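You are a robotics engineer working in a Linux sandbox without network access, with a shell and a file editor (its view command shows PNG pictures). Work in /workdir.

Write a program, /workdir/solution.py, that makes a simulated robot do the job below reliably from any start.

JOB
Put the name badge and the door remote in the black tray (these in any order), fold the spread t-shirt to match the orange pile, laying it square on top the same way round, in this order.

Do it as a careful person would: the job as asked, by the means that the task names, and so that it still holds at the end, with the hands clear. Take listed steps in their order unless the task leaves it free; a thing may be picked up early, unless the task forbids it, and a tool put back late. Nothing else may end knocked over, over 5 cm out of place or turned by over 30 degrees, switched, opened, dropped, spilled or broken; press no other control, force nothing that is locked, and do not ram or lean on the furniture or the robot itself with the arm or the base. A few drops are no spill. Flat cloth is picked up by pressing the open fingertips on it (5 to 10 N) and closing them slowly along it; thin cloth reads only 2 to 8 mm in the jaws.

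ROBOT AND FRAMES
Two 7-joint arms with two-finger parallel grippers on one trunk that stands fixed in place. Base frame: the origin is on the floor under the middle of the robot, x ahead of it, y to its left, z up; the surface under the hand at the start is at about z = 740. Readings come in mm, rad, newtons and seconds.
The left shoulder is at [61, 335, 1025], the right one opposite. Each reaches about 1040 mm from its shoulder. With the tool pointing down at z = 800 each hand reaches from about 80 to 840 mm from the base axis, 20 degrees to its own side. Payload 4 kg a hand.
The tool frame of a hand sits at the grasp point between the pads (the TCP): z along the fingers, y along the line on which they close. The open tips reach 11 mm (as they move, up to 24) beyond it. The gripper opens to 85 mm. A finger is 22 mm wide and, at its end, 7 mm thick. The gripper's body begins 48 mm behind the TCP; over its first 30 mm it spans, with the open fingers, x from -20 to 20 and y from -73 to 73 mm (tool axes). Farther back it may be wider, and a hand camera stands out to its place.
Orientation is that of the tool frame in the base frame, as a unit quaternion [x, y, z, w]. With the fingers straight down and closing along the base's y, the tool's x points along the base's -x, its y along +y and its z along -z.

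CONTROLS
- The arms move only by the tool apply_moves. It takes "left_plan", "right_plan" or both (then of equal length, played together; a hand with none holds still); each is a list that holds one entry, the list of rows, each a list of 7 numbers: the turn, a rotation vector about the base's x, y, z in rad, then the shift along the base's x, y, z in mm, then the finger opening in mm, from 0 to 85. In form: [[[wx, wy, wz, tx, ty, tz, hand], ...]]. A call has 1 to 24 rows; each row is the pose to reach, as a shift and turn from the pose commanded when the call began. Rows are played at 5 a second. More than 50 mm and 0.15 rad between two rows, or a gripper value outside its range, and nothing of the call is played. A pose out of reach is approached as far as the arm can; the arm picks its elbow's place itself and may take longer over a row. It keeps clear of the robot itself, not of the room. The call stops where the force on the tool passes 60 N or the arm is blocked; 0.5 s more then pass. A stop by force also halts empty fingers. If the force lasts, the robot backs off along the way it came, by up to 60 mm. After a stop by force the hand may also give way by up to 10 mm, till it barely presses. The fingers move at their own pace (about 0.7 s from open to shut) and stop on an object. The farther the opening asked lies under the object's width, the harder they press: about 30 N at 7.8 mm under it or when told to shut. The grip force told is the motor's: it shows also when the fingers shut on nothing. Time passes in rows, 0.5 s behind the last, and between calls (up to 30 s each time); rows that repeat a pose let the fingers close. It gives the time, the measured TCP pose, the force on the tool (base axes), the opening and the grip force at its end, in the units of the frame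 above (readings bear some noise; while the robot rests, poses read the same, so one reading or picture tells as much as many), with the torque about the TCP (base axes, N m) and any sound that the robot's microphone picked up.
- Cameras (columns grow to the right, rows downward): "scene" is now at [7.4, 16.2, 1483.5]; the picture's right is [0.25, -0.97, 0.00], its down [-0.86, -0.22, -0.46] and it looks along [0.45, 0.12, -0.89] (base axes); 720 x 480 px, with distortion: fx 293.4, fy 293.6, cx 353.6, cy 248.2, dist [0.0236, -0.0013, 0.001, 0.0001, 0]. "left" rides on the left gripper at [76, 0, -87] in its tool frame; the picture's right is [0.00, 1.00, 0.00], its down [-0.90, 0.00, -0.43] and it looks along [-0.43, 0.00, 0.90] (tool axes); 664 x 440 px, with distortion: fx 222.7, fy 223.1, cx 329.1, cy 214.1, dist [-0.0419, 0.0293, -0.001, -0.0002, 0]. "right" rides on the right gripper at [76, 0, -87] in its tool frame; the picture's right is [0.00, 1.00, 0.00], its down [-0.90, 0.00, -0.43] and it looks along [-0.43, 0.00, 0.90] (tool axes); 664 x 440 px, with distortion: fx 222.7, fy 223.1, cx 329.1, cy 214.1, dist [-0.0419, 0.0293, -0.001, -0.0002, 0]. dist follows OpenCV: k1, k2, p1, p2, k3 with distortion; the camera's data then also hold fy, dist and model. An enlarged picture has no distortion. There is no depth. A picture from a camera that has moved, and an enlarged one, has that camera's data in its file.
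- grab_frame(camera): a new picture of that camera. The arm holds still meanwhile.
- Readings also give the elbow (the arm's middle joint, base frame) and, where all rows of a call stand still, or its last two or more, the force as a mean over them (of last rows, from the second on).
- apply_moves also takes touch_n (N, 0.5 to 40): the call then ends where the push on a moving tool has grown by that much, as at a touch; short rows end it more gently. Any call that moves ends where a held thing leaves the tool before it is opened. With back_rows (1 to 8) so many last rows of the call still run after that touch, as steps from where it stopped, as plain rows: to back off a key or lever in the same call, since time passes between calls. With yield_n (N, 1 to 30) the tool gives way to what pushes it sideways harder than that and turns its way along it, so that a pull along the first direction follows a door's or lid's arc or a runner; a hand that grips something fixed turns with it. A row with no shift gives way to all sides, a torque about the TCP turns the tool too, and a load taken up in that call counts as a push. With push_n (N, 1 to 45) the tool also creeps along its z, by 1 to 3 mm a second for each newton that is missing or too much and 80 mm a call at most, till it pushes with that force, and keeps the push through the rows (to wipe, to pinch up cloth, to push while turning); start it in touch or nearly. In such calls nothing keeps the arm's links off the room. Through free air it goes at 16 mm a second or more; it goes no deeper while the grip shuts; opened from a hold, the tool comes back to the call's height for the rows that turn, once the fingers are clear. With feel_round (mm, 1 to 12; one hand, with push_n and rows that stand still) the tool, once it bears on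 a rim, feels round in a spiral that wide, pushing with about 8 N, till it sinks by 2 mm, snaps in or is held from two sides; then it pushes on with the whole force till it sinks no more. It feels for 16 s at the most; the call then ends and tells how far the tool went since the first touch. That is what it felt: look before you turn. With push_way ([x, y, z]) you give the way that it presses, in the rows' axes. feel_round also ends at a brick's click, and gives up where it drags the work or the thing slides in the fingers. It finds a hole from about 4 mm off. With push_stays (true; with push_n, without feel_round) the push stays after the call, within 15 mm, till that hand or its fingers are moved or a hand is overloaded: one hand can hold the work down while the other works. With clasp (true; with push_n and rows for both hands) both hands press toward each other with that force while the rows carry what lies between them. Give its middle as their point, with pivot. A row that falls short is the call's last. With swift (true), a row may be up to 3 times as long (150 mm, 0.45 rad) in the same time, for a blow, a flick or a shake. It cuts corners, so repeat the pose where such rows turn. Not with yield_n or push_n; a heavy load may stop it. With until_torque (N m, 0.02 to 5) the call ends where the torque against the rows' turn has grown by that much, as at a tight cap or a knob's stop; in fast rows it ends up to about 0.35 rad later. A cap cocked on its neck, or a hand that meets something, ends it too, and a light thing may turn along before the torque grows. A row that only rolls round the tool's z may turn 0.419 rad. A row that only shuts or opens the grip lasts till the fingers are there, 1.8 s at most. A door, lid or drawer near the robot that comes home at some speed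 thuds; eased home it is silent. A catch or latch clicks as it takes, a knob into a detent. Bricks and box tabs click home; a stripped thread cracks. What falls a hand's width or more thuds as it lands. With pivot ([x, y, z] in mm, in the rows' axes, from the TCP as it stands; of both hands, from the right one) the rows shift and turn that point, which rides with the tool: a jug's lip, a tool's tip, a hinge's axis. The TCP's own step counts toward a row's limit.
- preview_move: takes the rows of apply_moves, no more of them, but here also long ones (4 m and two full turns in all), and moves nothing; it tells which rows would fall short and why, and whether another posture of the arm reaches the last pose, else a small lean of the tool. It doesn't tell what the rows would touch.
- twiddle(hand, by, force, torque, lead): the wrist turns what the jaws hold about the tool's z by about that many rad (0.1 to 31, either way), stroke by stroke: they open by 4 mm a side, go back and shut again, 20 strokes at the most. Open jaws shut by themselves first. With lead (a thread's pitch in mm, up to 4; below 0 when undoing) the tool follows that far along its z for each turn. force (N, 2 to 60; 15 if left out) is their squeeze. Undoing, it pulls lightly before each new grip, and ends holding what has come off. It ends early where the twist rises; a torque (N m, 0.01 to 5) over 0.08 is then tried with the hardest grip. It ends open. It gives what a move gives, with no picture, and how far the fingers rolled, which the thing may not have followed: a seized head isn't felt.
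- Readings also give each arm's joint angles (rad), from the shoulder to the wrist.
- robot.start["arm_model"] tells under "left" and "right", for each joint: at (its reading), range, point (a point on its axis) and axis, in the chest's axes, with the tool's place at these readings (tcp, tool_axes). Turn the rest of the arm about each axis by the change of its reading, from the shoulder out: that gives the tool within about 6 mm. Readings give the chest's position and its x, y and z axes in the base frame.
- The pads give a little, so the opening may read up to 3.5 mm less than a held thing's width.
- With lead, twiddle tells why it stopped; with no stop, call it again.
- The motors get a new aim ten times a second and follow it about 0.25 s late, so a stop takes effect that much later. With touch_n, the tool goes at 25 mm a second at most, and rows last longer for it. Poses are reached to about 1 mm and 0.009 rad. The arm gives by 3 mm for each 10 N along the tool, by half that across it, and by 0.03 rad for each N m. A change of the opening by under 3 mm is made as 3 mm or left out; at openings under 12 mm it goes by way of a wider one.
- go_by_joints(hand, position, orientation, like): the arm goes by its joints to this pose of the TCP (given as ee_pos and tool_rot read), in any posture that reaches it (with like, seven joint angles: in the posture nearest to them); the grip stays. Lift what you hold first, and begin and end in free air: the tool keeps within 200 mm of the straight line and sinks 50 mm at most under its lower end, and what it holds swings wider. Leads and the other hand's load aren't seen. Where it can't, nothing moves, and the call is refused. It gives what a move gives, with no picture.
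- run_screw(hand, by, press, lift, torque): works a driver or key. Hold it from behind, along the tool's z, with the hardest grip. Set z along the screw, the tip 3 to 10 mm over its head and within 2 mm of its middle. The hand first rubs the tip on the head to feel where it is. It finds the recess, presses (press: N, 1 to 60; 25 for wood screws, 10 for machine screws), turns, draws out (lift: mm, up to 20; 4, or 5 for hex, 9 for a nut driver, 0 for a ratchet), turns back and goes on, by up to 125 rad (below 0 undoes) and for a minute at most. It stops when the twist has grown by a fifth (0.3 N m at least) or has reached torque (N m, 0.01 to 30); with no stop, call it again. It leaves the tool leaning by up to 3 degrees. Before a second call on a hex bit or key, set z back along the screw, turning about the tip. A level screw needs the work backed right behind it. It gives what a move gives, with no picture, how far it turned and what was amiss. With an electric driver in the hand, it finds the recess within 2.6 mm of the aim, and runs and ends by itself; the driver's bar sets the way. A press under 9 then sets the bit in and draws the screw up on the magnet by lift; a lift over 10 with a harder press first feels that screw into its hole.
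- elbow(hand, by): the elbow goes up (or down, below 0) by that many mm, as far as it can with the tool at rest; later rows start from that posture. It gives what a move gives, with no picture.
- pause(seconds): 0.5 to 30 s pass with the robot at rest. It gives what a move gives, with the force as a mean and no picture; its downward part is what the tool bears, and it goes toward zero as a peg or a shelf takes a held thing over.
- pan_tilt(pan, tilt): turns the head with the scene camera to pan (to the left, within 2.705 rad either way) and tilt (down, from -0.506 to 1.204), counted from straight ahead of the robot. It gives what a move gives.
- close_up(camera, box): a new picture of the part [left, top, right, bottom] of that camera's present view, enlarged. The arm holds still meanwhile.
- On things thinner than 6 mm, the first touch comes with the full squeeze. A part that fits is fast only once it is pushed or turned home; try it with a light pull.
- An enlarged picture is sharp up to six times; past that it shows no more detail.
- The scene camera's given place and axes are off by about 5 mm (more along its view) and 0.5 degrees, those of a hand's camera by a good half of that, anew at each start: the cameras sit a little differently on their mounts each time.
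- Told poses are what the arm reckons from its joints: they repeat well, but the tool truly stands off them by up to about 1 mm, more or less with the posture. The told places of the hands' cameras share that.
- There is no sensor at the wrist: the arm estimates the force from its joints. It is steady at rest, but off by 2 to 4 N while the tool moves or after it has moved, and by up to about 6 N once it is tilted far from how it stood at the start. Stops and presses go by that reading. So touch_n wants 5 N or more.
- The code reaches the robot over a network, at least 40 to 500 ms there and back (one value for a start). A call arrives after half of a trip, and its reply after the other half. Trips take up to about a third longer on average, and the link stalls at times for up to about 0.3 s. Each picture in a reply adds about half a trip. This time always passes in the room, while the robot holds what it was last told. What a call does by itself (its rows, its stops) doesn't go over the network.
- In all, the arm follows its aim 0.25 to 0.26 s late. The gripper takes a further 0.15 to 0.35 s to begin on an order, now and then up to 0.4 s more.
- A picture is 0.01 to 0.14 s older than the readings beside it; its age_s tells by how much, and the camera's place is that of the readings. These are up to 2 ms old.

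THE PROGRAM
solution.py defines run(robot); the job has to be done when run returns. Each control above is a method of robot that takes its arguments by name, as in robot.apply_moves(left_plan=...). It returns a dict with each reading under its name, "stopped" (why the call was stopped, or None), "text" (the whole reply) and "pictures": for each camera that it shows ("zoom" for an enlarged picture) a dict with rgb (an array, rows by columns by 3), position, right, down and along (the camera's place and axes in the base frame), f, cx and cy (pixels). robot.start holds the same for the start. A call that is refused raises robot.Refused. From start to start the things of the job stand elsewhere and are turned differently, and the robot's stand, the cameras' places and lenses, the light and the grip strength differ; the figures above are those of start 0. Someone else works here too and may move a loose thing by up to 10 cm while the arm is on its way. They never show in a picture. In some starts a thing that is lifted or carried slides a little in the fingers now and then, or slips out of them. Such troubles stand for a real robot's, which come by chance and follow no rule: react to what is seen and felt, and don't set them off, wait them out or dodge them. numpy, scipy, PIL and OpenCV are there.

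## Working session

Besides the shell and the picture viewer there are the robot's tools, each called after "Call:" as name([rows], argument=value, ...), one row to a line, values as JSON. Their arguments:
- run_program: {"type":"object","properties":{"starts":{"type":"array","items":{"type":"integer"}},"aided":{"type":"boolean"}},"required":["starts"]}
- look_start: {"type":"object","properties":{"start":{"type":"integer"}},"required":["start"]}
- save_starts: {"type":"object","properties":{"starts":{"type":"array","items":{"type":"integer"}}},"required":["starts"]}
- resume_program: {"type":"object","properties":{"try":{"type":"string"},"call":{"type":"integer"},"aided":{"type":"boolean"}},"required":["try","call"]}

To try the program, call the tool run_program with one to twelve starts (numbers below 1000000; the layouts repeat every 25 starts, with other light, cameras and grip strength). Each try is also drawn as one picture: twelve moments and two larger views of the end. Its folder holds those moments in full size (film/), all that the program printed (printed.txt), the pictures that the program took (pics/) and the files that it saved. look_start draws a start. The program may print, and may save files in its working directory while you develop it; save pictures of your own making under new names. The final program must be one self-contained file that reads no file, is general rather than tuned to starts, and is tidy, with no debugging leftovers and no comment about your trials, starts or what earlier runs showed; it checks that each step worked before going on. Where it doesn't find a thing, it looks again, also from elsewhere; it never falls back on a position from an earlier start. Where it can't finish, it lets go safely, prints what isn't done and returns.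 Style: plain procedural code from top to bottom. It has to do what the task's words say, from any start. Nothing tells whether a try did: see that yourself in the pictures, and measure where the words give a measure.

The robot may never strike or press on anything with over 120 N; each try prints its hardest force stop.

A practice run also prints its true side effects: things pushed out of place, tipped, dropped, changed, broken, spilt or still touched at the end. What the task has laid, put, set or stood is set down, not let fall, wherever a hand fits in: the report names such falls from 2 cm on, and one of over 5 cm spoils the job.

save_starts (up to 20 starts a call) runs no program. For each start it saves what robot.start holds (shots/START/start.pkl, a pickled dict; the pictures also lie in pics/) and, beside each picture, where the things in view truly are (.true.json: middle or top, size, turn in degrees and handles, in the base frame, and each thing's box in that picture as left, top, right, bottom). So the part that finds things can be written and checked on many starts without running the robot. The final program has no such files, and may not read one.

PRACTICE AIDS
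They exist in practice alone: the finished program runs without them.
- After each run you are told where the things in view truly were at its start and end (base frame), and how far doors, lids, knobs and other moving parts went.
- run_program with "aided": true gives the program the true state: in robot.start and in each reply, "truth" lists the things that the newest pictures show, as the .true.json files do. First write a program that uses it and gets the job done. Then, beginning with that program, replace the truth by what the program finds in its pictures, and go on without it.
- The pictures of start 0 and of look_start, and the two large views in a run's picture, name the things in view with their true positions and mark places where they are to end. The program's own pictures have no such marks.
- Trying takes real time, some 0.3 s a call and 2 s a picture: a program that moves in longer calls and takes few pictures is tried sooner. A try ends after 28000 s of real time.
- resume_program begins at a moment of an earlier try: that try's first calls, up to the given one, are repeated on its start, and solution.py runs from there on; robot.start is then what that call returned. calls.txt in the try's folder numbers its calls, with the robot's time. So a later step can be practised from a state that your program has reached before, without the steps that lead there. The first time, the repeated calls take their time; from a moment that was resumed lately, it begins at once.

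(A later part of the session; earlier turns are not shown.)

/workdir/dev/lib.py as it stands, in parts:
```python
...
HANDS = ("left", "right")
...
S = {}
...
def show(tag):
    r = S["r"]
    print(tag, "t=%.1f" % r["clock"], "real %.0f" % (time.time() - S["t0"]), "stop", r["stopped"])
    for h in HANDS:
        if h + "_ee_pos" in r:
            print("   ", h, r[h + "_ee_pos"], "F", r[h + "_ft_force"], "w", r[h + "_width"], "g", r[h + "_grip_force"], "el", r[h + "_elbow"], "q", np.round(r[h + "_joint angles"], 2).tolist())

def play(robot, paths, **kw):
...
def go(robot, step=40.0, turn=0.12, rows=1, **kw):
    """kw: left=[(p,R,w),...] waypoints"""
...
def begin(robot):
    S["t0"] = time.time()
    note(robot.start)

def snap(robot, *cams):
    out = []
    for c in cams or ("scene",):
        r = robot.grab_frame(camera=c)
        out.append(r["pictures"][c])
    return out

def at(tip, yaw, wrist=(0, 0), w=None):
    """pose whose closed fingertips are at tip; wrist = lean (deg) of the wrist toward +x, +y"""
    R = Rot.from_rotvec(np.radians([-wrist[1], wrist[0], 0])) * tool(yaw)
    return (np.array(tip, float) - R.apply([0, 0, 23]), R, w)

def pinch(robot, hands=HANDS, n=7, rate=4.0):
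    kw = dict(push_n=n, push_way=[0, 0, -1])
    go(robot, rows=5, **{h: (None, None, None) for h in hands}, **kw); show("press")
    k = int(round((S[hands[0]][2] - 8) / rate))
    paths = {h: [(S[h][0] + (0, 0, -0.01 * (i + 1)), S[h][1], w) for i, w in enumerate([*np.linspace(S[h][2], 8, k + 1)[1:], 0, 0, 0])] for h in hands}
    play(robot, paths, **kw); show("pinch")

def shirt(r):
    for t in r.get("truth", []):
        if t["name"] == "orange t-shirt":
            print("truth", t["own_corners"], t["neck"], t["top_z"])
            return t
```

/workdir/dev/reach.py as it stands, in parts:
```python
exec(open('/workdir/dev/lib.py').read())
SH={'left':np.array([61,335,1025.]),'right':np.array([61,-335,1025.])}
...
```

View /workdir/dev/v.png

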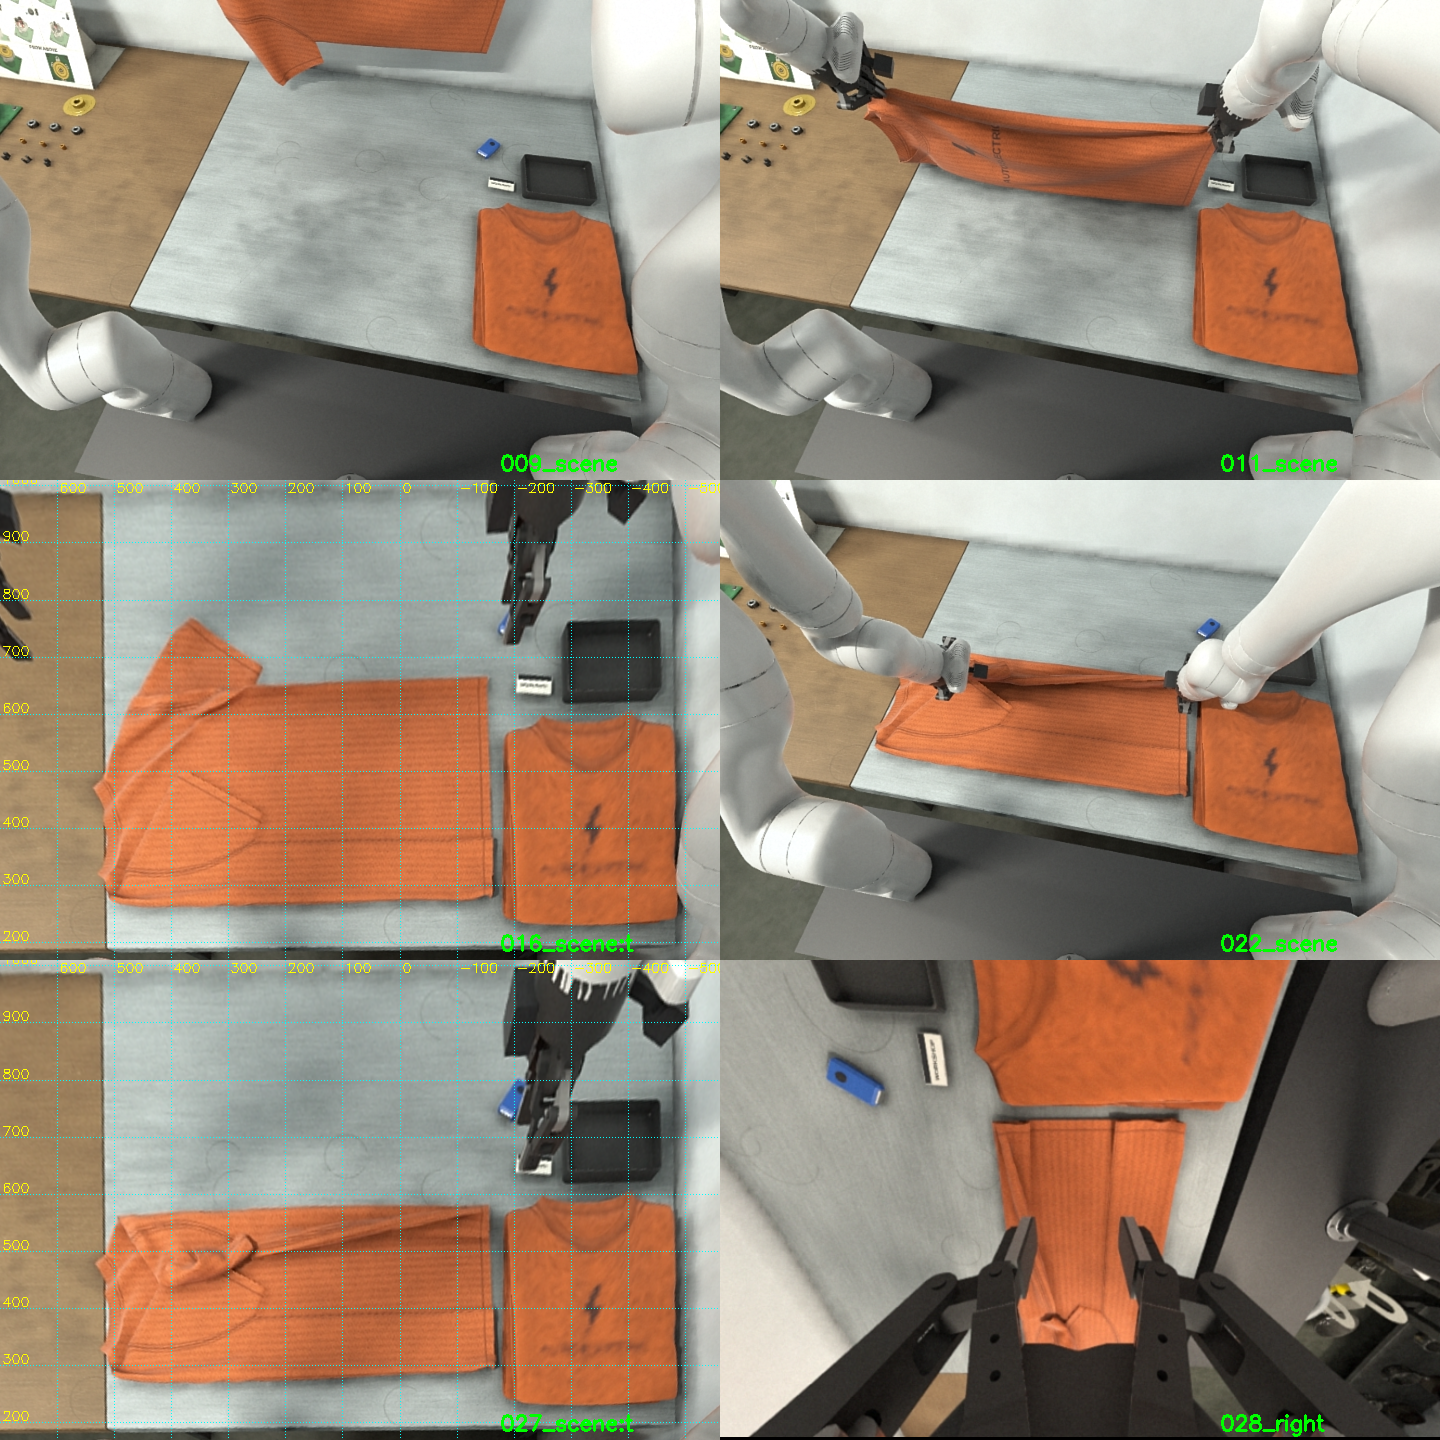

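```bash
cd /workdir; python3 - <<'E'
s=open('dev/lib.py').read()
a=s.index('def pinch('); b=s.index('def shirt(')
s=s[:a]+'''def pinch(robot, hands=HANDS, n=7, rate=5.0):
    kw = dict(push_n=n, push_way=[0, 0, -1])
    go(robot, rows=4, **{h: (None, None, None) for h in hands}, **kw); show("press")
    k = int(round((S[hands[0]][2] - 13) / rate))
    paths = {h: [(S[h][0], S[h][1], w) for i, w in enumerate([*np.linspace(S[h][2], 13, k + 1)[1:], 0, 0])] for h in hands}
    play(robot, paths, **kw); show("pinch")

def unpinch(robot, w1, hands=HANDS, n=5, rate=5.0):
    kw = dict(push_n=n, push_way=[0, 0, -1])
    go(robot, rows=4, **{h: (None, None, None) for h in hands}, **kw); show("press")
    k = int(round((w1 - 13) / rate))
    paths = {h: [(S[h][0], S[h][1], w) for i, w in enumerate(np.linspace(13, w1, k + 1))] for h in hands}
    play(robot, paths, **kw); show("unpinch")

'''+s[b:]
open('dev/lib.py','w').write(s)
E
cat > dev/e5.py <<'E'
O = np.array([601.5, -161.5]); U = np.array([-0.027, 0.9996]); V = np.array([0.9996, 0.027])
def P(u, v, z): return np.array([*(O + u * U + v * V), z])
def run(robot):
    begin(robot)
    shirt(robot.grab_frame(camera="scene"))
    vc = -229 - 22 + 286 + 19 - 143
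    for (yaw, w, n, vv) in ((180, 45, 7, 100), (180, 75, 7, 100), (91.5, 60, 7, 95), (91.5, 45, 12, 100)):
        print("=====", yaw, w, n, vv)
        pl, pr = P(560, vc - vv, 0), P(100, vc + vv, 0)
        if yaw < 100: pl, pr = P(625, vc + vv, 0), P(30, vc - vv, 0)
        if n > 10: pl, pr = P(625, vc - vv, 0), P(30, vc + vv, 0)
        dz = np.array([0, 0, 1.])
        go(robot, step=45, left=[at(pl + 850 * dz, yaw, w=w), at(pl + 753 * dz, yaw, w=w)], right=[at(pr + 850 * dz, yaw, w=w), at(pr + 753 * dz, yaw, w=w)])
        pinch(robot, n=n)
        go(robot, step=20, left=at(pl + 785 * dz, yaw, w=0), right=at(pr + 785 * dz, yaw, w=0)); show("lifted")
        snap(robot, "left", "right")
        go(robot, step=20, left=at(pl + 750 * dz, yaw, w=0), right=at(pr + 750 * dz, yaw, w=0))
        unpinch(robot, w)
        go(robot, step=45, left=at(pl + 850 * dz, yaw, w=w), right=at(pr + 850 * dz, yaw, w=w))
        snap(robot, "left", "right")
E
cat dev/lib.py dev/e5.py > solution.py
```

```text
(no output)
```

Call:
resume_program(try="004_start1", call=23, aided=true)

```text
start 1: the program ran to its end; ended at 155 s after 49 calls; force stops 0; side effects: none; picture: runs/007_start1/film.png
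truly, at the start (base frame, mm): name badge middle [681.0, -210.0, 746.0], turned -73.0 degrees; black tray top [716.0, -382.0, 744.0], turned -97.0 degrees; door remote middle [769.0, -206.0, 748.0], turned -38.0 degrees; orange t-shirt middle [592.0, 205.0, 742.0], its own corners (two of the hem, then the upper outer ends) [[353.0, -169.0, 742.0], [850.0, -156.0, 742.0], [949.0, 397.0, 741.0], [225.0, 378.0, 741.0]], the middle of its top edge [583.0, 518.0, 742.0], 100% lying open; folded orange t-shirt middle [406.0, -329.0, 769.0], turned -89.0 degrees; folded orange t-shirt middle [411.0, -323.0, 750.0], turned -91.0 degrees; black tray middle [716.0, -382.0, 754.0], turned -97.0 degrees
truly, at the end (base frame, mm): name badge middle [681.0, -210.0, 746.0], turned -73.0 degrees; black tray top [716.0, -382.0, 744.0], turned -97.0 degrees; door remote middle [769.0, -206.0, 748.0], turned -38.0 degrees; orange t-shirt middle [495.0, 203.0, 747.0], its own corners (two of the hem, then the upper outer ends) [[424.0, -137.0, 742.0], [568.0, -153.0, 742.0], [445.0, 380.0, 751.0], [539.0, 380.0, 741.0]], the middle of its top edge [503.0, 497.0, 742.0], 50% lying open; black tray middle [716.0, -382.0, 754.0], turned -97.0 degrees; folded orange t-shirt middle [411.0, -323.0, 750.0], turned -91.0 degrees; folded orange t-shirt middle [406.0, -329.0, 769.0], turned -89.0 degrees
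4, -1.59]
lifted t=123.7 real 511 stop None
    left [588.8, 463.0, 804.5] F [-0.5, -2.1, -1.8] w 3.8 g 26.7 el [342.0, 466.9, 1306.0] q [-0.43, 0.84, -0.34, 1.44, 0.32, 0.92, 1.55]
    right [415.5, -137.1, 804.6] F [2.3, 0.6, 1.5] w 6.4 g 6.2 el [233.1, -159.1, 1368.0] q [0.81, 0.61, 0.44, 1.98, -0.42, 0.64, -1.63]
press t=126.7 real 542 stop None
    left [591.0, 463.9, 771.7] F [-0.9, -1.9, 3.9] w 3.8 g 26.8 el [355.0, 470.0, 1290.1] q [-0.43, 0.9, -0.32, 1.46, 0.34, 0.84, 1.54]
    right [416.8, -136.3, 769.4] F [0.9, -0.2, 3.4] w 6.4 g 6.4 el [257.9, -151.0, 1350.1] q [0.76, 0.68, 0.38, 2.01, -0.48, 0.54, -1.58]
unpinch t=129.8 real 568 stop None
    left [591.2, 464.0, 763.6] F [-0.1, -1.2, 2.1] w 60.5 g 0.1 el [359.0, 470.9, 1284.9] q [-0.42, 0.91, -0.32, 1.46, 0.35, 0.82, 1.54]
    right [417.3, -137.3, 763.2] F [0.7, 0.4, 2.0] w 60.8 g 0.1 el [262.8, -149.2, 1346.1] q [0.75, 0.7, 0.37, 2.0, -0.49, 0.53, -1.57]
===== 91.5 45 12 100
press t=136.6 real 610 stop None
    left [397.8, 457.8, 764.3] F [-0.3, -1.5, 7.1] w 45.4 g 1.2 el [271.1, 467.0, 1362.2] q [-0.56, 0.65, -0.26, 2.14, 0.41, 0.4, 1.5]
    right [612.2, -131.6, 765.6] F [-0.7, 0.6, 8.3] w 44.8 g 1.5 el [358.9, -148.0, 1259.0] q [0.56, 0.97, 0.44, 1.31, -0.44, 0.96, -1.58]
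pinch t=144.3 real 708 stop None
    left [400.0, 457.9, 767.3] F [0.9, 1.2, 12.2] w 8.0 g 14.5 el [267.9, 467.0, 1363.9] q [-0.56, 0.64, -0.26, 2.14, 0.42, 0.4, 1.51]
    right [612.7, -130.9, 767.6] F [-1.4, 1.0, 12.3] w 4.5 g 26.8 el [357.0, -147.9, 1261.0] q [0.56, 0.97, 0.44, 1.31, -0.45, 0.95, -1.58]
lifted t=145.6 real 725 stop None
    left [391.8, 458.1, 802.6] F [0.3, -1.6, -1.4] w 7.7 g 13.1 el [235.8, 463.0, 1383.0] q [-0.62, 0.56, -0.34, 2.11, 0.36, 0.54, 1.56]
    right [611.1, -131.5, 801.7] F [1.7, 0.7, -1.6] w 4.5 g 26.7 el [346.1, -150.9, 1275.8] q [0.58, 0.92, 0.46, 1.29, -0.42, 1.03, -1.61]
press t=148.7 real 772 stop None
    left [395.1, 457.7, 771.4] F [-0.2, -1.0, 2.8] w 7.7 g 13.4 el [264.0, 469.1, 1366.1] q [-0.57, 0.63, -0.28, 2.14, 0.41, 0.43, 1.51]
    right [611.7, -131.7, 771.3] F [-0.9, 0.4, 3.8] w 4.5 g 26.9 el [356.0, -149.1, 1263.9] q [0.56, 0.96, 0.44, 1.32, -0.44, 0.96, -1.58]
unpinch t=152.8 real 811 stop None
    left [395.0, 457.6, 766.3] F [-0.3, -1.7, 3.3] w 44.8 g 0.1 el [268.0, 470.0, 1363.0] q [-0.57, 0.64, -0.28, 2.14, 0.42, 0.41, 1.51]
    right [611.7, -132.1, 766.1] F [-0.5, 0.5, 3.6] w 45.4 g 0.1 el [357.9, -148.9, 1260.1] q [0.56, 0.97, 0.43, 1.31, -0.44, 0.95, -1.58]
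```

```bash
cd /workdir; ls; ls runs; cat dev/lib.py; echo ------; cat dev/e5.py; echo ------; cat runs/007_start1/printed.txt | cut -c1-300
```

```text
dev
pics
runs
shots
solution.py
start0
003_start0
004_start1
005_start3
006_start3
007_start1
import time
import numpy as np
import cv2
from scipy.spatial.transform import Rotation as Rot, Slerp

HANDS = ("left", "right")
DOWN = Rot.from_quat([0, 1, 0, 0])
S = {}

def tool(yaw=0.0, lean=(0, 0, 0)):
    return Rot.from_rotvec(np.radians(lean)) * Rot.from_euler("z", yaw, degrees=True) * DOWN

def note(r):
    for h in HANDS:
        if h + "_ee_pos" in r:
            S[h] = [np.array(r[h + "_ee_pos"], float), Rot.from_quat(r[h + "_tool_rot"]), S.get(h, [0, 0, min(85., r[h + "_width"])])[2]]
    S["r"] = r
    return r

def show(tag):
    r = S["r"]
    print(tag, "t=%.1f" % r["clock"], "real %.0f" % (time.time() - S["t0"]), "stop", r["stopped"])
    for h in HANDS:
        if h + "_ee_pos" in r:
            print("   ", h, r[h + "_ee_pos"], "F", r[h + "_ft_force"], "w", r[h + "_width"], "g", r[h + "_grip_force"], "el", r[h + "_elbow"], "q", np.round(r[h + "_joint angles"], 2).tolist())

def play(robot, paths, **kw):
    n = len(next(iter(paths.values())))
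    for i in range(0, n, 24):
        plans = {}
        for h, path in paths.items():
            p0, R0, _ = S[h]
            plans[h + "_plan"] = [[[*map(float, (R * R0.inv()).as_rotvec()), *map(float, p - p0), float(w)] for p, R, w in path[i:i + 24]]]
        r = note(robot.apply_moves(**plans, **kw))
        for h, path in paths.items():
            S[h][2] = path[i:i + 24][-1][2]
        if r["stopped"]:
            break
    return r

def go(robot, step=40.0, turn=0.12, rows=1, **kw):
    """kw: left=[(p,R,w),...] waypoints"""
    ways = {h: kw.pop(h) for h in HANDS if h in kw}
    ways = {h: (w if isinstance(w, list) else [w]) for h, w in ways.items()}
    cur = {h: tuple(S[h]) for h in ways}
    paths = {h: [] for h in ways}
    for k in range(len(next(iter(ways.values())))):
        goal = {h: tuple(c if g is None else g for c, g in zip(cur[h], ways[h][k])) for h in ways}
        n = rows
        for h in ways:
            n = max(n, int(np.ceil(np.linalg.norm(np.array(goal[h][0]) - cur[h][0]) / step)), int(np.ceil((goal[h][1] * cur[h][1].inv()).magnitude() / turn)))
        for h in ways:
            (p0, R0, w0), (p1, R1, w1) = cur[h], goal[h]
            p1 = np.array(p1, float)
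            rv = (R1 * R0.inv()).as_rotvec()
            paths[h] += [(p0 + (p1 - p0) * i / n, Rot.from_rotvec(rv * i / n) * R0, w0 + (w1 - w0) * i / n) for i in range(1, n + 1)]
            cur[h] = (p1, R1, w1)
    return play(robot, paths, **kw)

def begin(robot):
    S["t0"] = time.time()
    note(robot.start)

def snap(robot, *cams):
    out = []
    for c in cams or ("scene",):
        r = robot.grab_frame(camera=c)
        out.append(r["pictures"][c])
    return out

def at(tip, yaw, wrist=(0, 0), w=None):
    """pose whose closed fingertips are at tip; wrist = lean (deg) of the wrist toward +x, +y"""
    R = Rot.from_rotvec(np.radians([-wrist[1], wrist[0], 0])) * tool(yaw)
    return (np.array(tip, float) - R.apply([0, 0, 23]), R, w)

def pinch(robot, hands=HANDS, n=7, rate=5.0):
    kw = dict(push_n=n, push_way=[0, 0, -1])
    go(robot, rows=4, **{h: (None, None, None) for h in hands}, **kw); show("press")
    k = int(round((S[hands[0]][2] - 13) / rate))
    paths = {h: [(S[h][0], S[h][1], w) for i, w in enumerate([*np.linspace(S[h][2], 13, k + 1)[1:], 0, 0])] for h in hands}
    play(robot, paths, **kw); show("pinch")

def unpinch(robot, w1, hands=HANDS, n=5, rate=5.0):
    kw = dict(push_n=n, push_way=[0, 0, -1])
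    go(robot, rows=4, **{h: (None, None, None) for h in hands}, **kw); show("press")
    k = int(round((w1 - 13) / rate))
    paths = {h: [(S[h][0], S[h][1], w) for i, w in enumerate(np.linspace(13, w1, k + 1))] for h in hands}
    play(robot, paths, **kw); show("unpinch")

def shirt(r):
    for t in r.get("truth", []):
        if t["name"] == "orange t-shirt":
            print("truth", t["own_corners"], t["neck"], t["top_z"])
            return t
------
O = np.array([601.5, -161.5]); U = np.array([-0.027, 0.9996]); V = np.array([0.9996, 0.027])
def P(u, v, z): return np.array([*(O + u * U + v * V), z])
def run(robot):
    begin(robot)
    shirt(robot.grab_frame(camera="scene"))
    vc = -229 - 22 + 286 + 19 - 143
    for (yaw, w, n, vv) in ((180, 45, 7, 100), (180, 75, 7, 100), (91.5, 60, 7, 95), (91.5, 45, 12, 100)):
        print("=====", yaw, w, n, vv)
        pl, pr = P(560, vc - vv, 0), P(100, vc + vv, 0)
        if yaw < 100: pl, pr = P(625, vc + vv, 0), P(30, vc - vv, 0)
        if n > 10: pl, pr = P(625, vc - vv, 0), P(30, vc + vv, 0)
        dz = np.array([0, 0, 1.])
        go(robot, step=45, left=[at(pl + 850 * dz, yaw, w=w), at(pl + 753 * dz, yaw, w=w)], right=[at(pr + 850 * dz, yaw, w=w), at(pr + 753 * dz, yaw, w=w)])
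        pinch(robot, n=n)
        go(robot, step=20, left=at(pl + 785 * dz, yaw, w=0), right=at(pr + 785 * dz, yaw, w=0)); show("lifted")
        snap(robot, "left", "right")
        go(robot, step=20, left=at(pl + 750 * dz, yaw, w=0), right=at(pr + 750 * dz, yaw, w=0))
        unpinch(robot, w)
        go(robot, step=45, left=at(pl + 850 * dz, yaw, w=w), right=at(pr + 850 * dz, yaw, w=w))
        snap(robot, "left", "right")
------
truth [[442.0, -163.0, 742.0], [560.0, -159.0, 741.0], [445.0, 391.0, 745.0], [547.0, 385.0, 741.0]] [498.0, 510.0, 742.0] 767.0
===== 180 45 7 100
press t=61.7 real 16 stop None
    left [396.7, 393.4, 767.8] F [0.4, -0.9, 0.5] w 45.1 g 0.4 el [291.1, 380.1, 1373.0] q [-0.19, 0.6, 0.0, 2.2, -0.02, 0.34, 0.21]
    right [610.7, -60.5, 766.1] F [1.0, -1.4, 5.2] w 45.4 g 0.7 el [371.0, -163.1, 1253.9] q [0.51, 0.99, 0.11, 1.18, -0.12, 0.96, -0.38]
pinch t=69.2 real 70 stop None
    left [397.9, 392.1, 768.1] F [1.6, -2.1, 6.8] w 3.5 g 4.7 el [289.9, 380.1, 1373.1] q [-0.19, 0.6, 0.0, 2.2, -0.02, 0.34, 0.21]
    right [610.7, -58.3, 768.4] F [-0.9, 2.4, 7.8] w 6.4 g 7.3 el [370.0, -162.9, 1255.1] q [0.51, 0.99, 0.11, 1.18, -0.11, 0.96, -0.38]
lifted t=70.9 real 83 stop None
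    left [396.4, 393.8, 804.7] F [-0.9, -3.1, 1.2] w 3.2 g 2.9 el [256.0, 371.9, 1394.9] q [-0.18, 0.5, 0.01, 2.18, -0.01, 0.47, 0.2]
    right [609.0, -63.7, 802.2] F [0.9, 2.5, -0.6] w 2.6 g 26.9 el [361.2, -169.1, 1271.1] q [0.51, 0.94, 0.12, 1.16, -0.11, 1.05, -0.39]
press t=74.0 real 104 stop None
    left [397.5, 392.9, 771.1] F [-0.7, -2.6, 1.3] w 2.9 g 3.2 el [288.1, 376.9, 1374.9] q [-0.18, 0.59, 0.01, 2.2, -0.01, 0.36, 0.2]
    right [610.2, -60.8, 770.4] F [1.1, 0.4, 3.4] w 2.6 g 27.1 el [370.9, -163.9, 1254.1] q [0.51, 0.99, 0.11, 1.17, -0.11, 0.99, -0.38]
unpinch t=76.5 real 121 stop None
    left [397.3, 393.7, 766.4] F [-1.5, -1.0, 3.8] w 44.5 g 0.1 el [292.9, 379.1, 1372.0] q [-0.18, 0.6, 0.01, 2.19, -0.01, 0.35, 0.2]
    right [610.4, -61.1, 766.2] F [-0.3, -0.2, 2.7] w 45.4 g 0.1 el [372.1, -163.1, 1253.0] q [0.51, 1.0, 0.11, 1.18, -0.11, 0.97, -0.38]
===== 180 75 7 100
press t=82.0 real 143 stop None
    left [396.9, 393.4, 766.2] F [0.0, -1.4, -0.5] w 74.9 g 0.0 el [292.7, 379.3, 1372.1] q [-0.18, 0.6, 0.01, 2.2, -0.01, 0.35, 0.2]
    right [609.8, -61.1, 764.8] F [1.5, 0.3, 1.2] w 74.9 g 0.0 el [372.9, -164.0, 1252.1] q [0.5, 1.0, 0.1, 1.18, -0.11, 0.98, -0.38]
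pinch t=95.1 real 249 stop None
    left [398.4, 392.1, 768.8] F [0.9, -7.2, 7.3] w 7.0 g 20.1 el [289.9, 380.0, 1374.1] q [-0.19, 0.59, 0.0, 2.2, -0.02, 0.35, 0.2]
    right [610.5, -58.6, 769.6] F [2.0, 4.1, 7.1] w 8.3 g 14.0 el [373.0, -167.0, 1254.1] q [0.5, 0.99, 0.1, 1.17, -0.11, 0.98, -0.38]
lifted t=96.3 real 259 stop None
    left [396.3, 393.7, 805.3] F [0.9, -3.7, -0.6] w 7.0 g 20.0 el [255.9, 371.1, 1395.0] q [-0.18, 0.5, 0.01, 2.17, -0.01, 0.47, 0.2]
    right [607.4, -61.9, 802.5] F [0.7, 3.2, 0.9] w 8.0 g 13.9 el [362.1, -171.2, 1272.1] q [0.5, 0.94, 0.11, 1.16, -0.1, 1.05, -0.39]
press t=99.4 real 284 stop None
    left [397.6, 392.9, 771.4] F [1.3, -4.6, 1.5] w 7.0 g 18.9 el [289.0, 376.9, 1375.3] q [-0.18, 0.59, 0.01, 2.19, -0.01, 0.37, 0.2]
    right [610.7, -61.5, 770.0] F [-0.1, 2.2, 4.3] w 8.0 g 14.0 el [371.0, -164.8, 1256.3] q [0.5, 0.99, 0.11, 1.18, -0.1, 0.97, -0.39]
unpinch t=105.2 real 331 stop None
    left [397.0, 394.1, 760.3] F [-0.9, -1.5, 1.7] w 75.5 g 0.0 el [299.0, 379.9, 1367.2] q [-0.18, 0.62, 0.01, 2.19, -0.01, 0.34, 0.2]
    right [611.5, -63.1, 759.6] F [-1.3, -0.4, 2.1] w 75.5 g 0.9 el [374.0, -163.0, 1250.1] q [0.5, 1.0, 0.11, 1.18, -0.1, 0.96, -0.39]
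===== 91.5 60 7 95
press t=112.5 real 372 stop None
    left [590.2, 463.0, 769.3] F [-0.9, -2.1, 0.9] w 60.8 g 0.4 el [355.0, 470.9, 1288.9] q [-0.43, 0.9, -0.32, 1.47, 0.34, 0.83, 1.54]
    right [416.8, -136.1, 771.0] F [0.5, 1.0, 2.7] w 60.8 g 0.1 el [256.0, -149.0, 1349.8] q [0.77, 0.68, 0.39, 2.0, -0.47, 0.55, -1.59]
pinch t=122.4 real 496 stop None
    left [591.3, 463.0, 767.3] F [-2.0, -2.0, 7.0] w 4.5 g 26.6 el [355.9, 473.1, 1286.9] q [-0.43, 0.9, -0.32, 1.47, 0.34, 0.82, 1.54]
    right [418.8, -135.4, 768.6] F [0.9, -0.9, 6.8] w 7.0 g 8.7 el [258.0, -147.9, 1348.9] q [0.76, 0.69, 0.38, 2.0, -0.48, 0.54, -1.59]
lifted t=123.7 real 511 stop None
    left [588.8, 463.0, 804.5] F [-0.5, -2.1, -1.8] w 3.8 g 26.7 el [342.0, 466.9, 1306.0] q [-0.43, 0.84, -0.34, 1.44, 0.32, 0.92, 1.55]
    right [415.5, -137.1, 804.6] F [2.3, 0.6, 1.5] w 6.4 g 6.2 el [233.1, -159.1, 1368.0] q [0.81, 0.61, 0.44, 1.98, -0.42, 0.64, -1.63]
press t=126.7 real 542 stop None
    left [591.0, 463.9, 771.7] F [-0.9, -1.9, 3.9] w 3.8 g 26.8 el [355.0, 470.0, 1290.1] q [-0.43, 0.9, -0.32, 1.46, 0.34, 0.84, 1.54]
    right [416.8, -136.3, 769.4] F [0.9, -0.2, 3.4] w 6.4 g 6.4 el [257.9, -151.0, 1350.1] q [0.76, 0.68, 0.38, 2.01, -0.48, 0.54, -1.58]
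unpinch t=129.8 real 568 stop None
    left [591.2, 464.0, 763.6] F [-0.1, -1.2, 2.1] w 60.5 g 0.1 el [359.0, 470.9, 1284.9] q [-0.42, 0.91, -0.32, 1.46, 0.35, 0.82, 1.54]
    right [417.3, -137.3, 763.2] F [0.7, 0.4, 2.0] w 60.8 g 0.1 el [262.8, -149.2, 1346.1] q [0.75, 0.7, 0.37, 2.0, -0.49, 0.53, -1.57]
===== 91.5 45 12 100
press t=136.6 real 610 stop None
    left [397.8, 457.8, 764.3] F [-0.3, -1.5, 7.1] w 45.4 g 1.2 el [271.1, 467.0, 1362.2] q [-0.56, 0.65, -0.26, 2.14, 0.41, 0.4, 1.5]
    right [612.2, -131.6, 765.6] F [-0.7, 0.6, 8.3] w 44.8 g 1.5 el [358.9, -148.0, 1259.0] q [0.56, 0.97, 0.44, 1.31, -0.44, 0.96, -1.58]
pinch t=144.3 real 708 stop None
    left [400.0, 457.9, 767.3] F [0.9, 1.2, 12.2] w 8.0 g 14.5 el [267.9, 467.0, 1363.9] q [-0.56, 0.64, -0.26, 2.14, 0.42, 0.4, 1.51]
    right [612.7, -130.9, 767.6] F [-1.4, 1.0, 12.3] w 4.5 g 26.8 el [357.0, -147.9, 1261.0] q [0.56, 0.97, 0.44, 1.31, -0.45, 0.95, -1.58]
lifted t=145.6 real 725 stop None
    left [391.8, 458.1, 802.6] F [0.3, -1.6, -1.4] w 7.7 g 13.1 el [235.8, 463.0, 1383.0] q [-0.62, 0.56, -0.34, 2.11, 0.36, 0.54, 1.56]
    right [611.1, -131.5, 801.7] F [1.7, 0.7, -1.6] w 4.5 g 26.7 el [346.1, -150.9, 1275.8] q [0.58, 0.92, 0.46, 1.29, -0.42, 1.03, -1.61]
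press t=148.7 real 772 stop None
    left [395.1, 457.7, 771.4] F [-0.2, -1.0, 2.8] w 7.7 g 13.4 el [264.0, 469.1, 1366.1] q [-0.57, 0.63, -0.28, 2.14, 0.41, 0.43, 1.51]
    right [611.7, -131.7, 771.3] F [-0.9, 0.4, 3.8] w 4.5 g 26.9 el [356.0, -149.1, 1263.9] q [0.56, 0.96, 0.44, 1.32, -0.44, 0.96, -1.58]
unpinch t=152.8 real 811 stop None
    left [395.0, 457.6, 766.3] F [-0.3, -1.7, 3.3] w 44.8 g 0.1 el [268.0, 470.0, 1363.0] q [-0.57, 0.64, -0.28, 2.14, 0.42, 0.41, 1.51]
    right [611.7, -132.1, 766.1] F [-0.5, 0.5, 3.6] w 45.4 g 0.1 el [357.9, -148.9, 1260.1] q [0.56, 0.97, 0.43, 1.31, -0.44, 0.95, -1.58]
```

```bash
cd /workdir; cat dev/e2.py; echo -----; cat dev/geo.py; echo -----; cat dev/view.py; echo ----; cat dev/last.py; nproc; free -g
```

```text
O = np.array([601.5, -161.5]); U = np.array([-0.027, 0.9996]); V = np.array([0.9996, 0.027])
def P(u, v, z): return np.array([*(O + u * U + v * V), z])
RL, RR = tool(91.5), tool(271.5)
def pair(*vzw):
    return dict(left=[(P(630, v, z), RL, w) for v, z, w in vzw], right=[(P(20, v, z), RR, w) for v, z, w in vzw])
def waist(c, z, th, phl, phr, w, half=112):
    out={}
    for h,side,yaw,a,ph in (("left",1,90,15,phl),("right",-1,270,8,phr)):
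        H=Rot.from_euler("z",th,degrees=True)
        R=H*Rot.from_euler("y",-ph,degrees=True)*Rot.from_euler("x",-a,degrees=True)*tool(yaw)
        tip=np.array([*c,z])+H.apply([0,side*half,0])
        out[h]=(tip-R.apply([0,0,23]),R,w)
    return out
def waists(*ws):
    ws=[waist(*a) for a in ws]
    return {h:[w[h] for w in ws] for h in HANDS}
def pinch(robot):
    go(robot, rows=6, left=(None, None, None), right=(None, None, None), push_n=7); show("press")
    go(robot, rows=12, left=(None, None, 0), right=(None, None, 0), push_n=7); show("pinch")
def run(robot):
    begin(robot)
    go(robot, left=(P(630,-143,950), RL, 45), right=((480,-200,980), tool(150), 45))
    go(robot, **pair((-143, 900, 45), (-143, 768, 45))); show("above")
    pinch(robot)
    go(robot, step=22, **pair((-130, 830, 0), (60, 1000, 0))); show("top")
    snap(robot, "scene")
    go(robot, step=18, **pair((-150, 785, 0), (-229, 772, 0))); show("down")
    go(robot, left=(None, None, 40), right=(None, None, 40))
    go(robot, step=45, **pair((-229, 850, 45), (-100, 950, 45))); show("up")
    snap(robot, "scene", "left", "right")
    v = -229 - 22 + 286
    go(robot, step=45, **pair((v, 850, 45), (v, 768, 45))); show("above")
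    pinch(robot)
    go(robot, step=22, **pair((v-13, 830, 0), (v-200, 1000, 0))); show("top")
    snap(robot, "scene")
    go(robot, step=18, **pair((v-15, 800, 0), (v-3, 773, 0))); show("down")
    go(robot, left=(None, None, 40), right=(None, None, 40))
    go(robot, step=45, **pair((v, 850, 45), (v-140, 950, 45))); show("up")
    snap(robot, "scene", "left", "right")
    c = P(325, v + 19 - 143, 0)[:2]
    go(robot, left=((400, 330, 950), tool(180), 45), right=((550, -100, 950), tool(358), 45))
    go(robot, step=45, **waists((c, 850, 91.5, 0, 0, 45), (c, 750, 91.5, 0, 0, 45))); show("above")
    snap(robot, "scene")
    pinch(robot)
    snap(robot, "left", "right")
    go(robot, step=22, **waists((c+(0,-35),850,91.5,0,10,0), (c+(-5,-85),980,91.5,5,25,0))); show("half up")
    snap(robot, "scene")
    go(robot, step=22, **waists((c+(-15,-145),1130,91.5,15,40,0), ((480,-60),1170,70,25,40,0))); show("up")
    snap(robot, "scene")
    go(robot, step=22, **waists(((500,-190),1170,35,45,40,0), ((560,-329),1170,1,60,40,0), ((620,-329),1170,1,60,40,0))); show("over")
    snap(robot, "scene")
    go(robot, step=18, **waists(((590,-329),1120,1,55,40,0), ((420,-329),950,1,30,15,0))); show("half down")
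    snap(robot, "scene")
    go(robot, step=18, **waists(((300,-329),840,1,5,-5,0), ((245,-329),795,1,0,-12,0))); show("down")
    snap(robot, "scene", "left", "right")
    go(robot, left=(None, None, 40), right=(None, None, 40))
    go(robot, step=45, **waists(((245,-329),900,1,0,-12,40), ((400,-300),1000,1,0,0,40))); show("up")
    snap(robot, "scene", "left", "right")
    go(robot, step=45, left=((500, 200, 1000), tool(90), 85), right=((450, -320, 1100), tool(270), 85)); show("away")
    snap(robot, "scene", "right")
-----
import pickle, numpy as np, cv2, json
def project(p, P):
    P=np.asarray(P,float); d=P-np.asarray(p['position'])
    z=d@np.asarray(p['along']); x=d@np.asarray(p['right'])/z; y=d@np.asarray(p['down'])/z
    k=p.get('dist')
    if k is not None:
        k1,k2,p1,p2,k3=k; r2=x*x+y*y; s=1+k1*r2+k2*r2*r2+k3*r2**3
        x,y=x*s+2*p1*x*y+p2*(r2+2*x*x), y*s+p1*(r2+2*y*y)+2*p2*x*y
    u=p['cx']+p['f']*x; v=p['cy']+p.get('fy',p['f'])*y
    return np.where(z>1,u,-1e4),np.where(z>1,v,-1e4)
def top(p,z=742,x0=100,x1=1100,y0=-600,y1=700,s=1.0,grid=True):
    X,Y=np.meshgrid(np.arange(x1,x0,-s),np.arange(y1,y0,-s),indexing='ij')
    u,v=project(p,np.stack([X,Y,np.full_like(X,z)],-1))
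    im=cv2.remap(np.ascontiguousarray(p['rgb'][:,:,::-1]),u.astype('f4'),v.astype('f4'),cv2.INTER_CUBIC)
    if grid:
        for x in range(int(x0//100*100+100),x1,100):
            r=int((x1-x)/s); im[r,::3]=(255,255,0); cv2.putText(im,str(x),(2,r-2),0,.45,(0,255,255),1)
        for y in range(int(y0//100*100+100),y1,100):
            c=int((y1-y)/s); im[::3,c]=(255,255,0); cv2.putText(im,str(y),(c+2,12),0,.45,(0,255,255),1)
    return im
def load(f):
    p=json.load(open(f[:-4]+'.json')); p['rgb']=cv2.imread(f)[:,:,::-1]; return p
-----
import sys, glob; sys.path.insert(0,'/workdir/dev')
from geo import *
# usage: view.py out run item... ; item = name or name:t (top view)
out,run=sys.argv[1:3]; ims=[]
for it in sys.argv[3:]:
    a=it.split(':'); f=glob.glob(f'/workdir/runs/{run}*/pics/{a[0]}*.png')[0] if not a[0].startswith('f') else glob.glob(f'/workdir/runs/{run}*/film/{a[0][1:]}*.png')[0]
    if len(a)>1:
        z=float(a[2]) if len(a)>2 else 745
        p=load(f)
        if a[1]=='t': im=top(p,z,170,1010,-560,700,1.75)
        elif a[1]=='p': im=top(p,z,170,650,-560,160,1.0)
        elif a[1]=='s': im=top(p,z,330,850,-210,570,780/720)
    else: im=cv2.imread(f)
    c=np.zeros((480,720,3),'u1'); k=min(720/im.shape[1],480/im.shape[0]); im=cv2.resize(im,None,fx=k,fy=k,interpolation=cv2.INTER_AREA)
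    c[:im.shape[0],:im.shape[1]]=im[:480,:720]; cv2.putText(c,it,(500,470),0,.7,(0,255,0),2); ims.append(c)
if len(ims)%2: ims.append(ims[0]*0)
cv2.imwrite(f'/workdir/dev/{out}.png',np.vstack([np.hstack(ims[i:i+2]) for i in range(0,len(ims),2)]))
----
import sys,glob,os,subprocess
run=sys.argv[1]; fs=sorted(os.path.basename(f)[:-4] for f in glob.glob(f'/workdir/runs/{run}*/pics/*.png') if not os.path.basename(f).startswith('000'))
sel=eval(sys.argv[2]); items=[]
for s in sel:
    if isinstance(s,int): items.append(fs[s])
    else: items.append(fs[s[0]]+':'+s[1])
subprocess.run(['python3','/workdir/dev/view.py',sys.argv[3] if len(sys.argv)>3 else 'v',run,*items]); print(fs)
2
               total        used        free      shared  buff/cache   available
Mem:               3           0           3           0           0           3
Swap:              0           0           0
```

```bash
cd /workdir; python3 dev/last.py 007 "[1,2,5,6,9,10]"
```

```text
['031_right', '032_scene', '039_left', '040_right', '046_left', '047_right', '054_left', '055_right', '061_left', '062_right', '069_left', '070_right', '076_left', '077_right', '083_left', '084_right', '090_left', '091_right']
```

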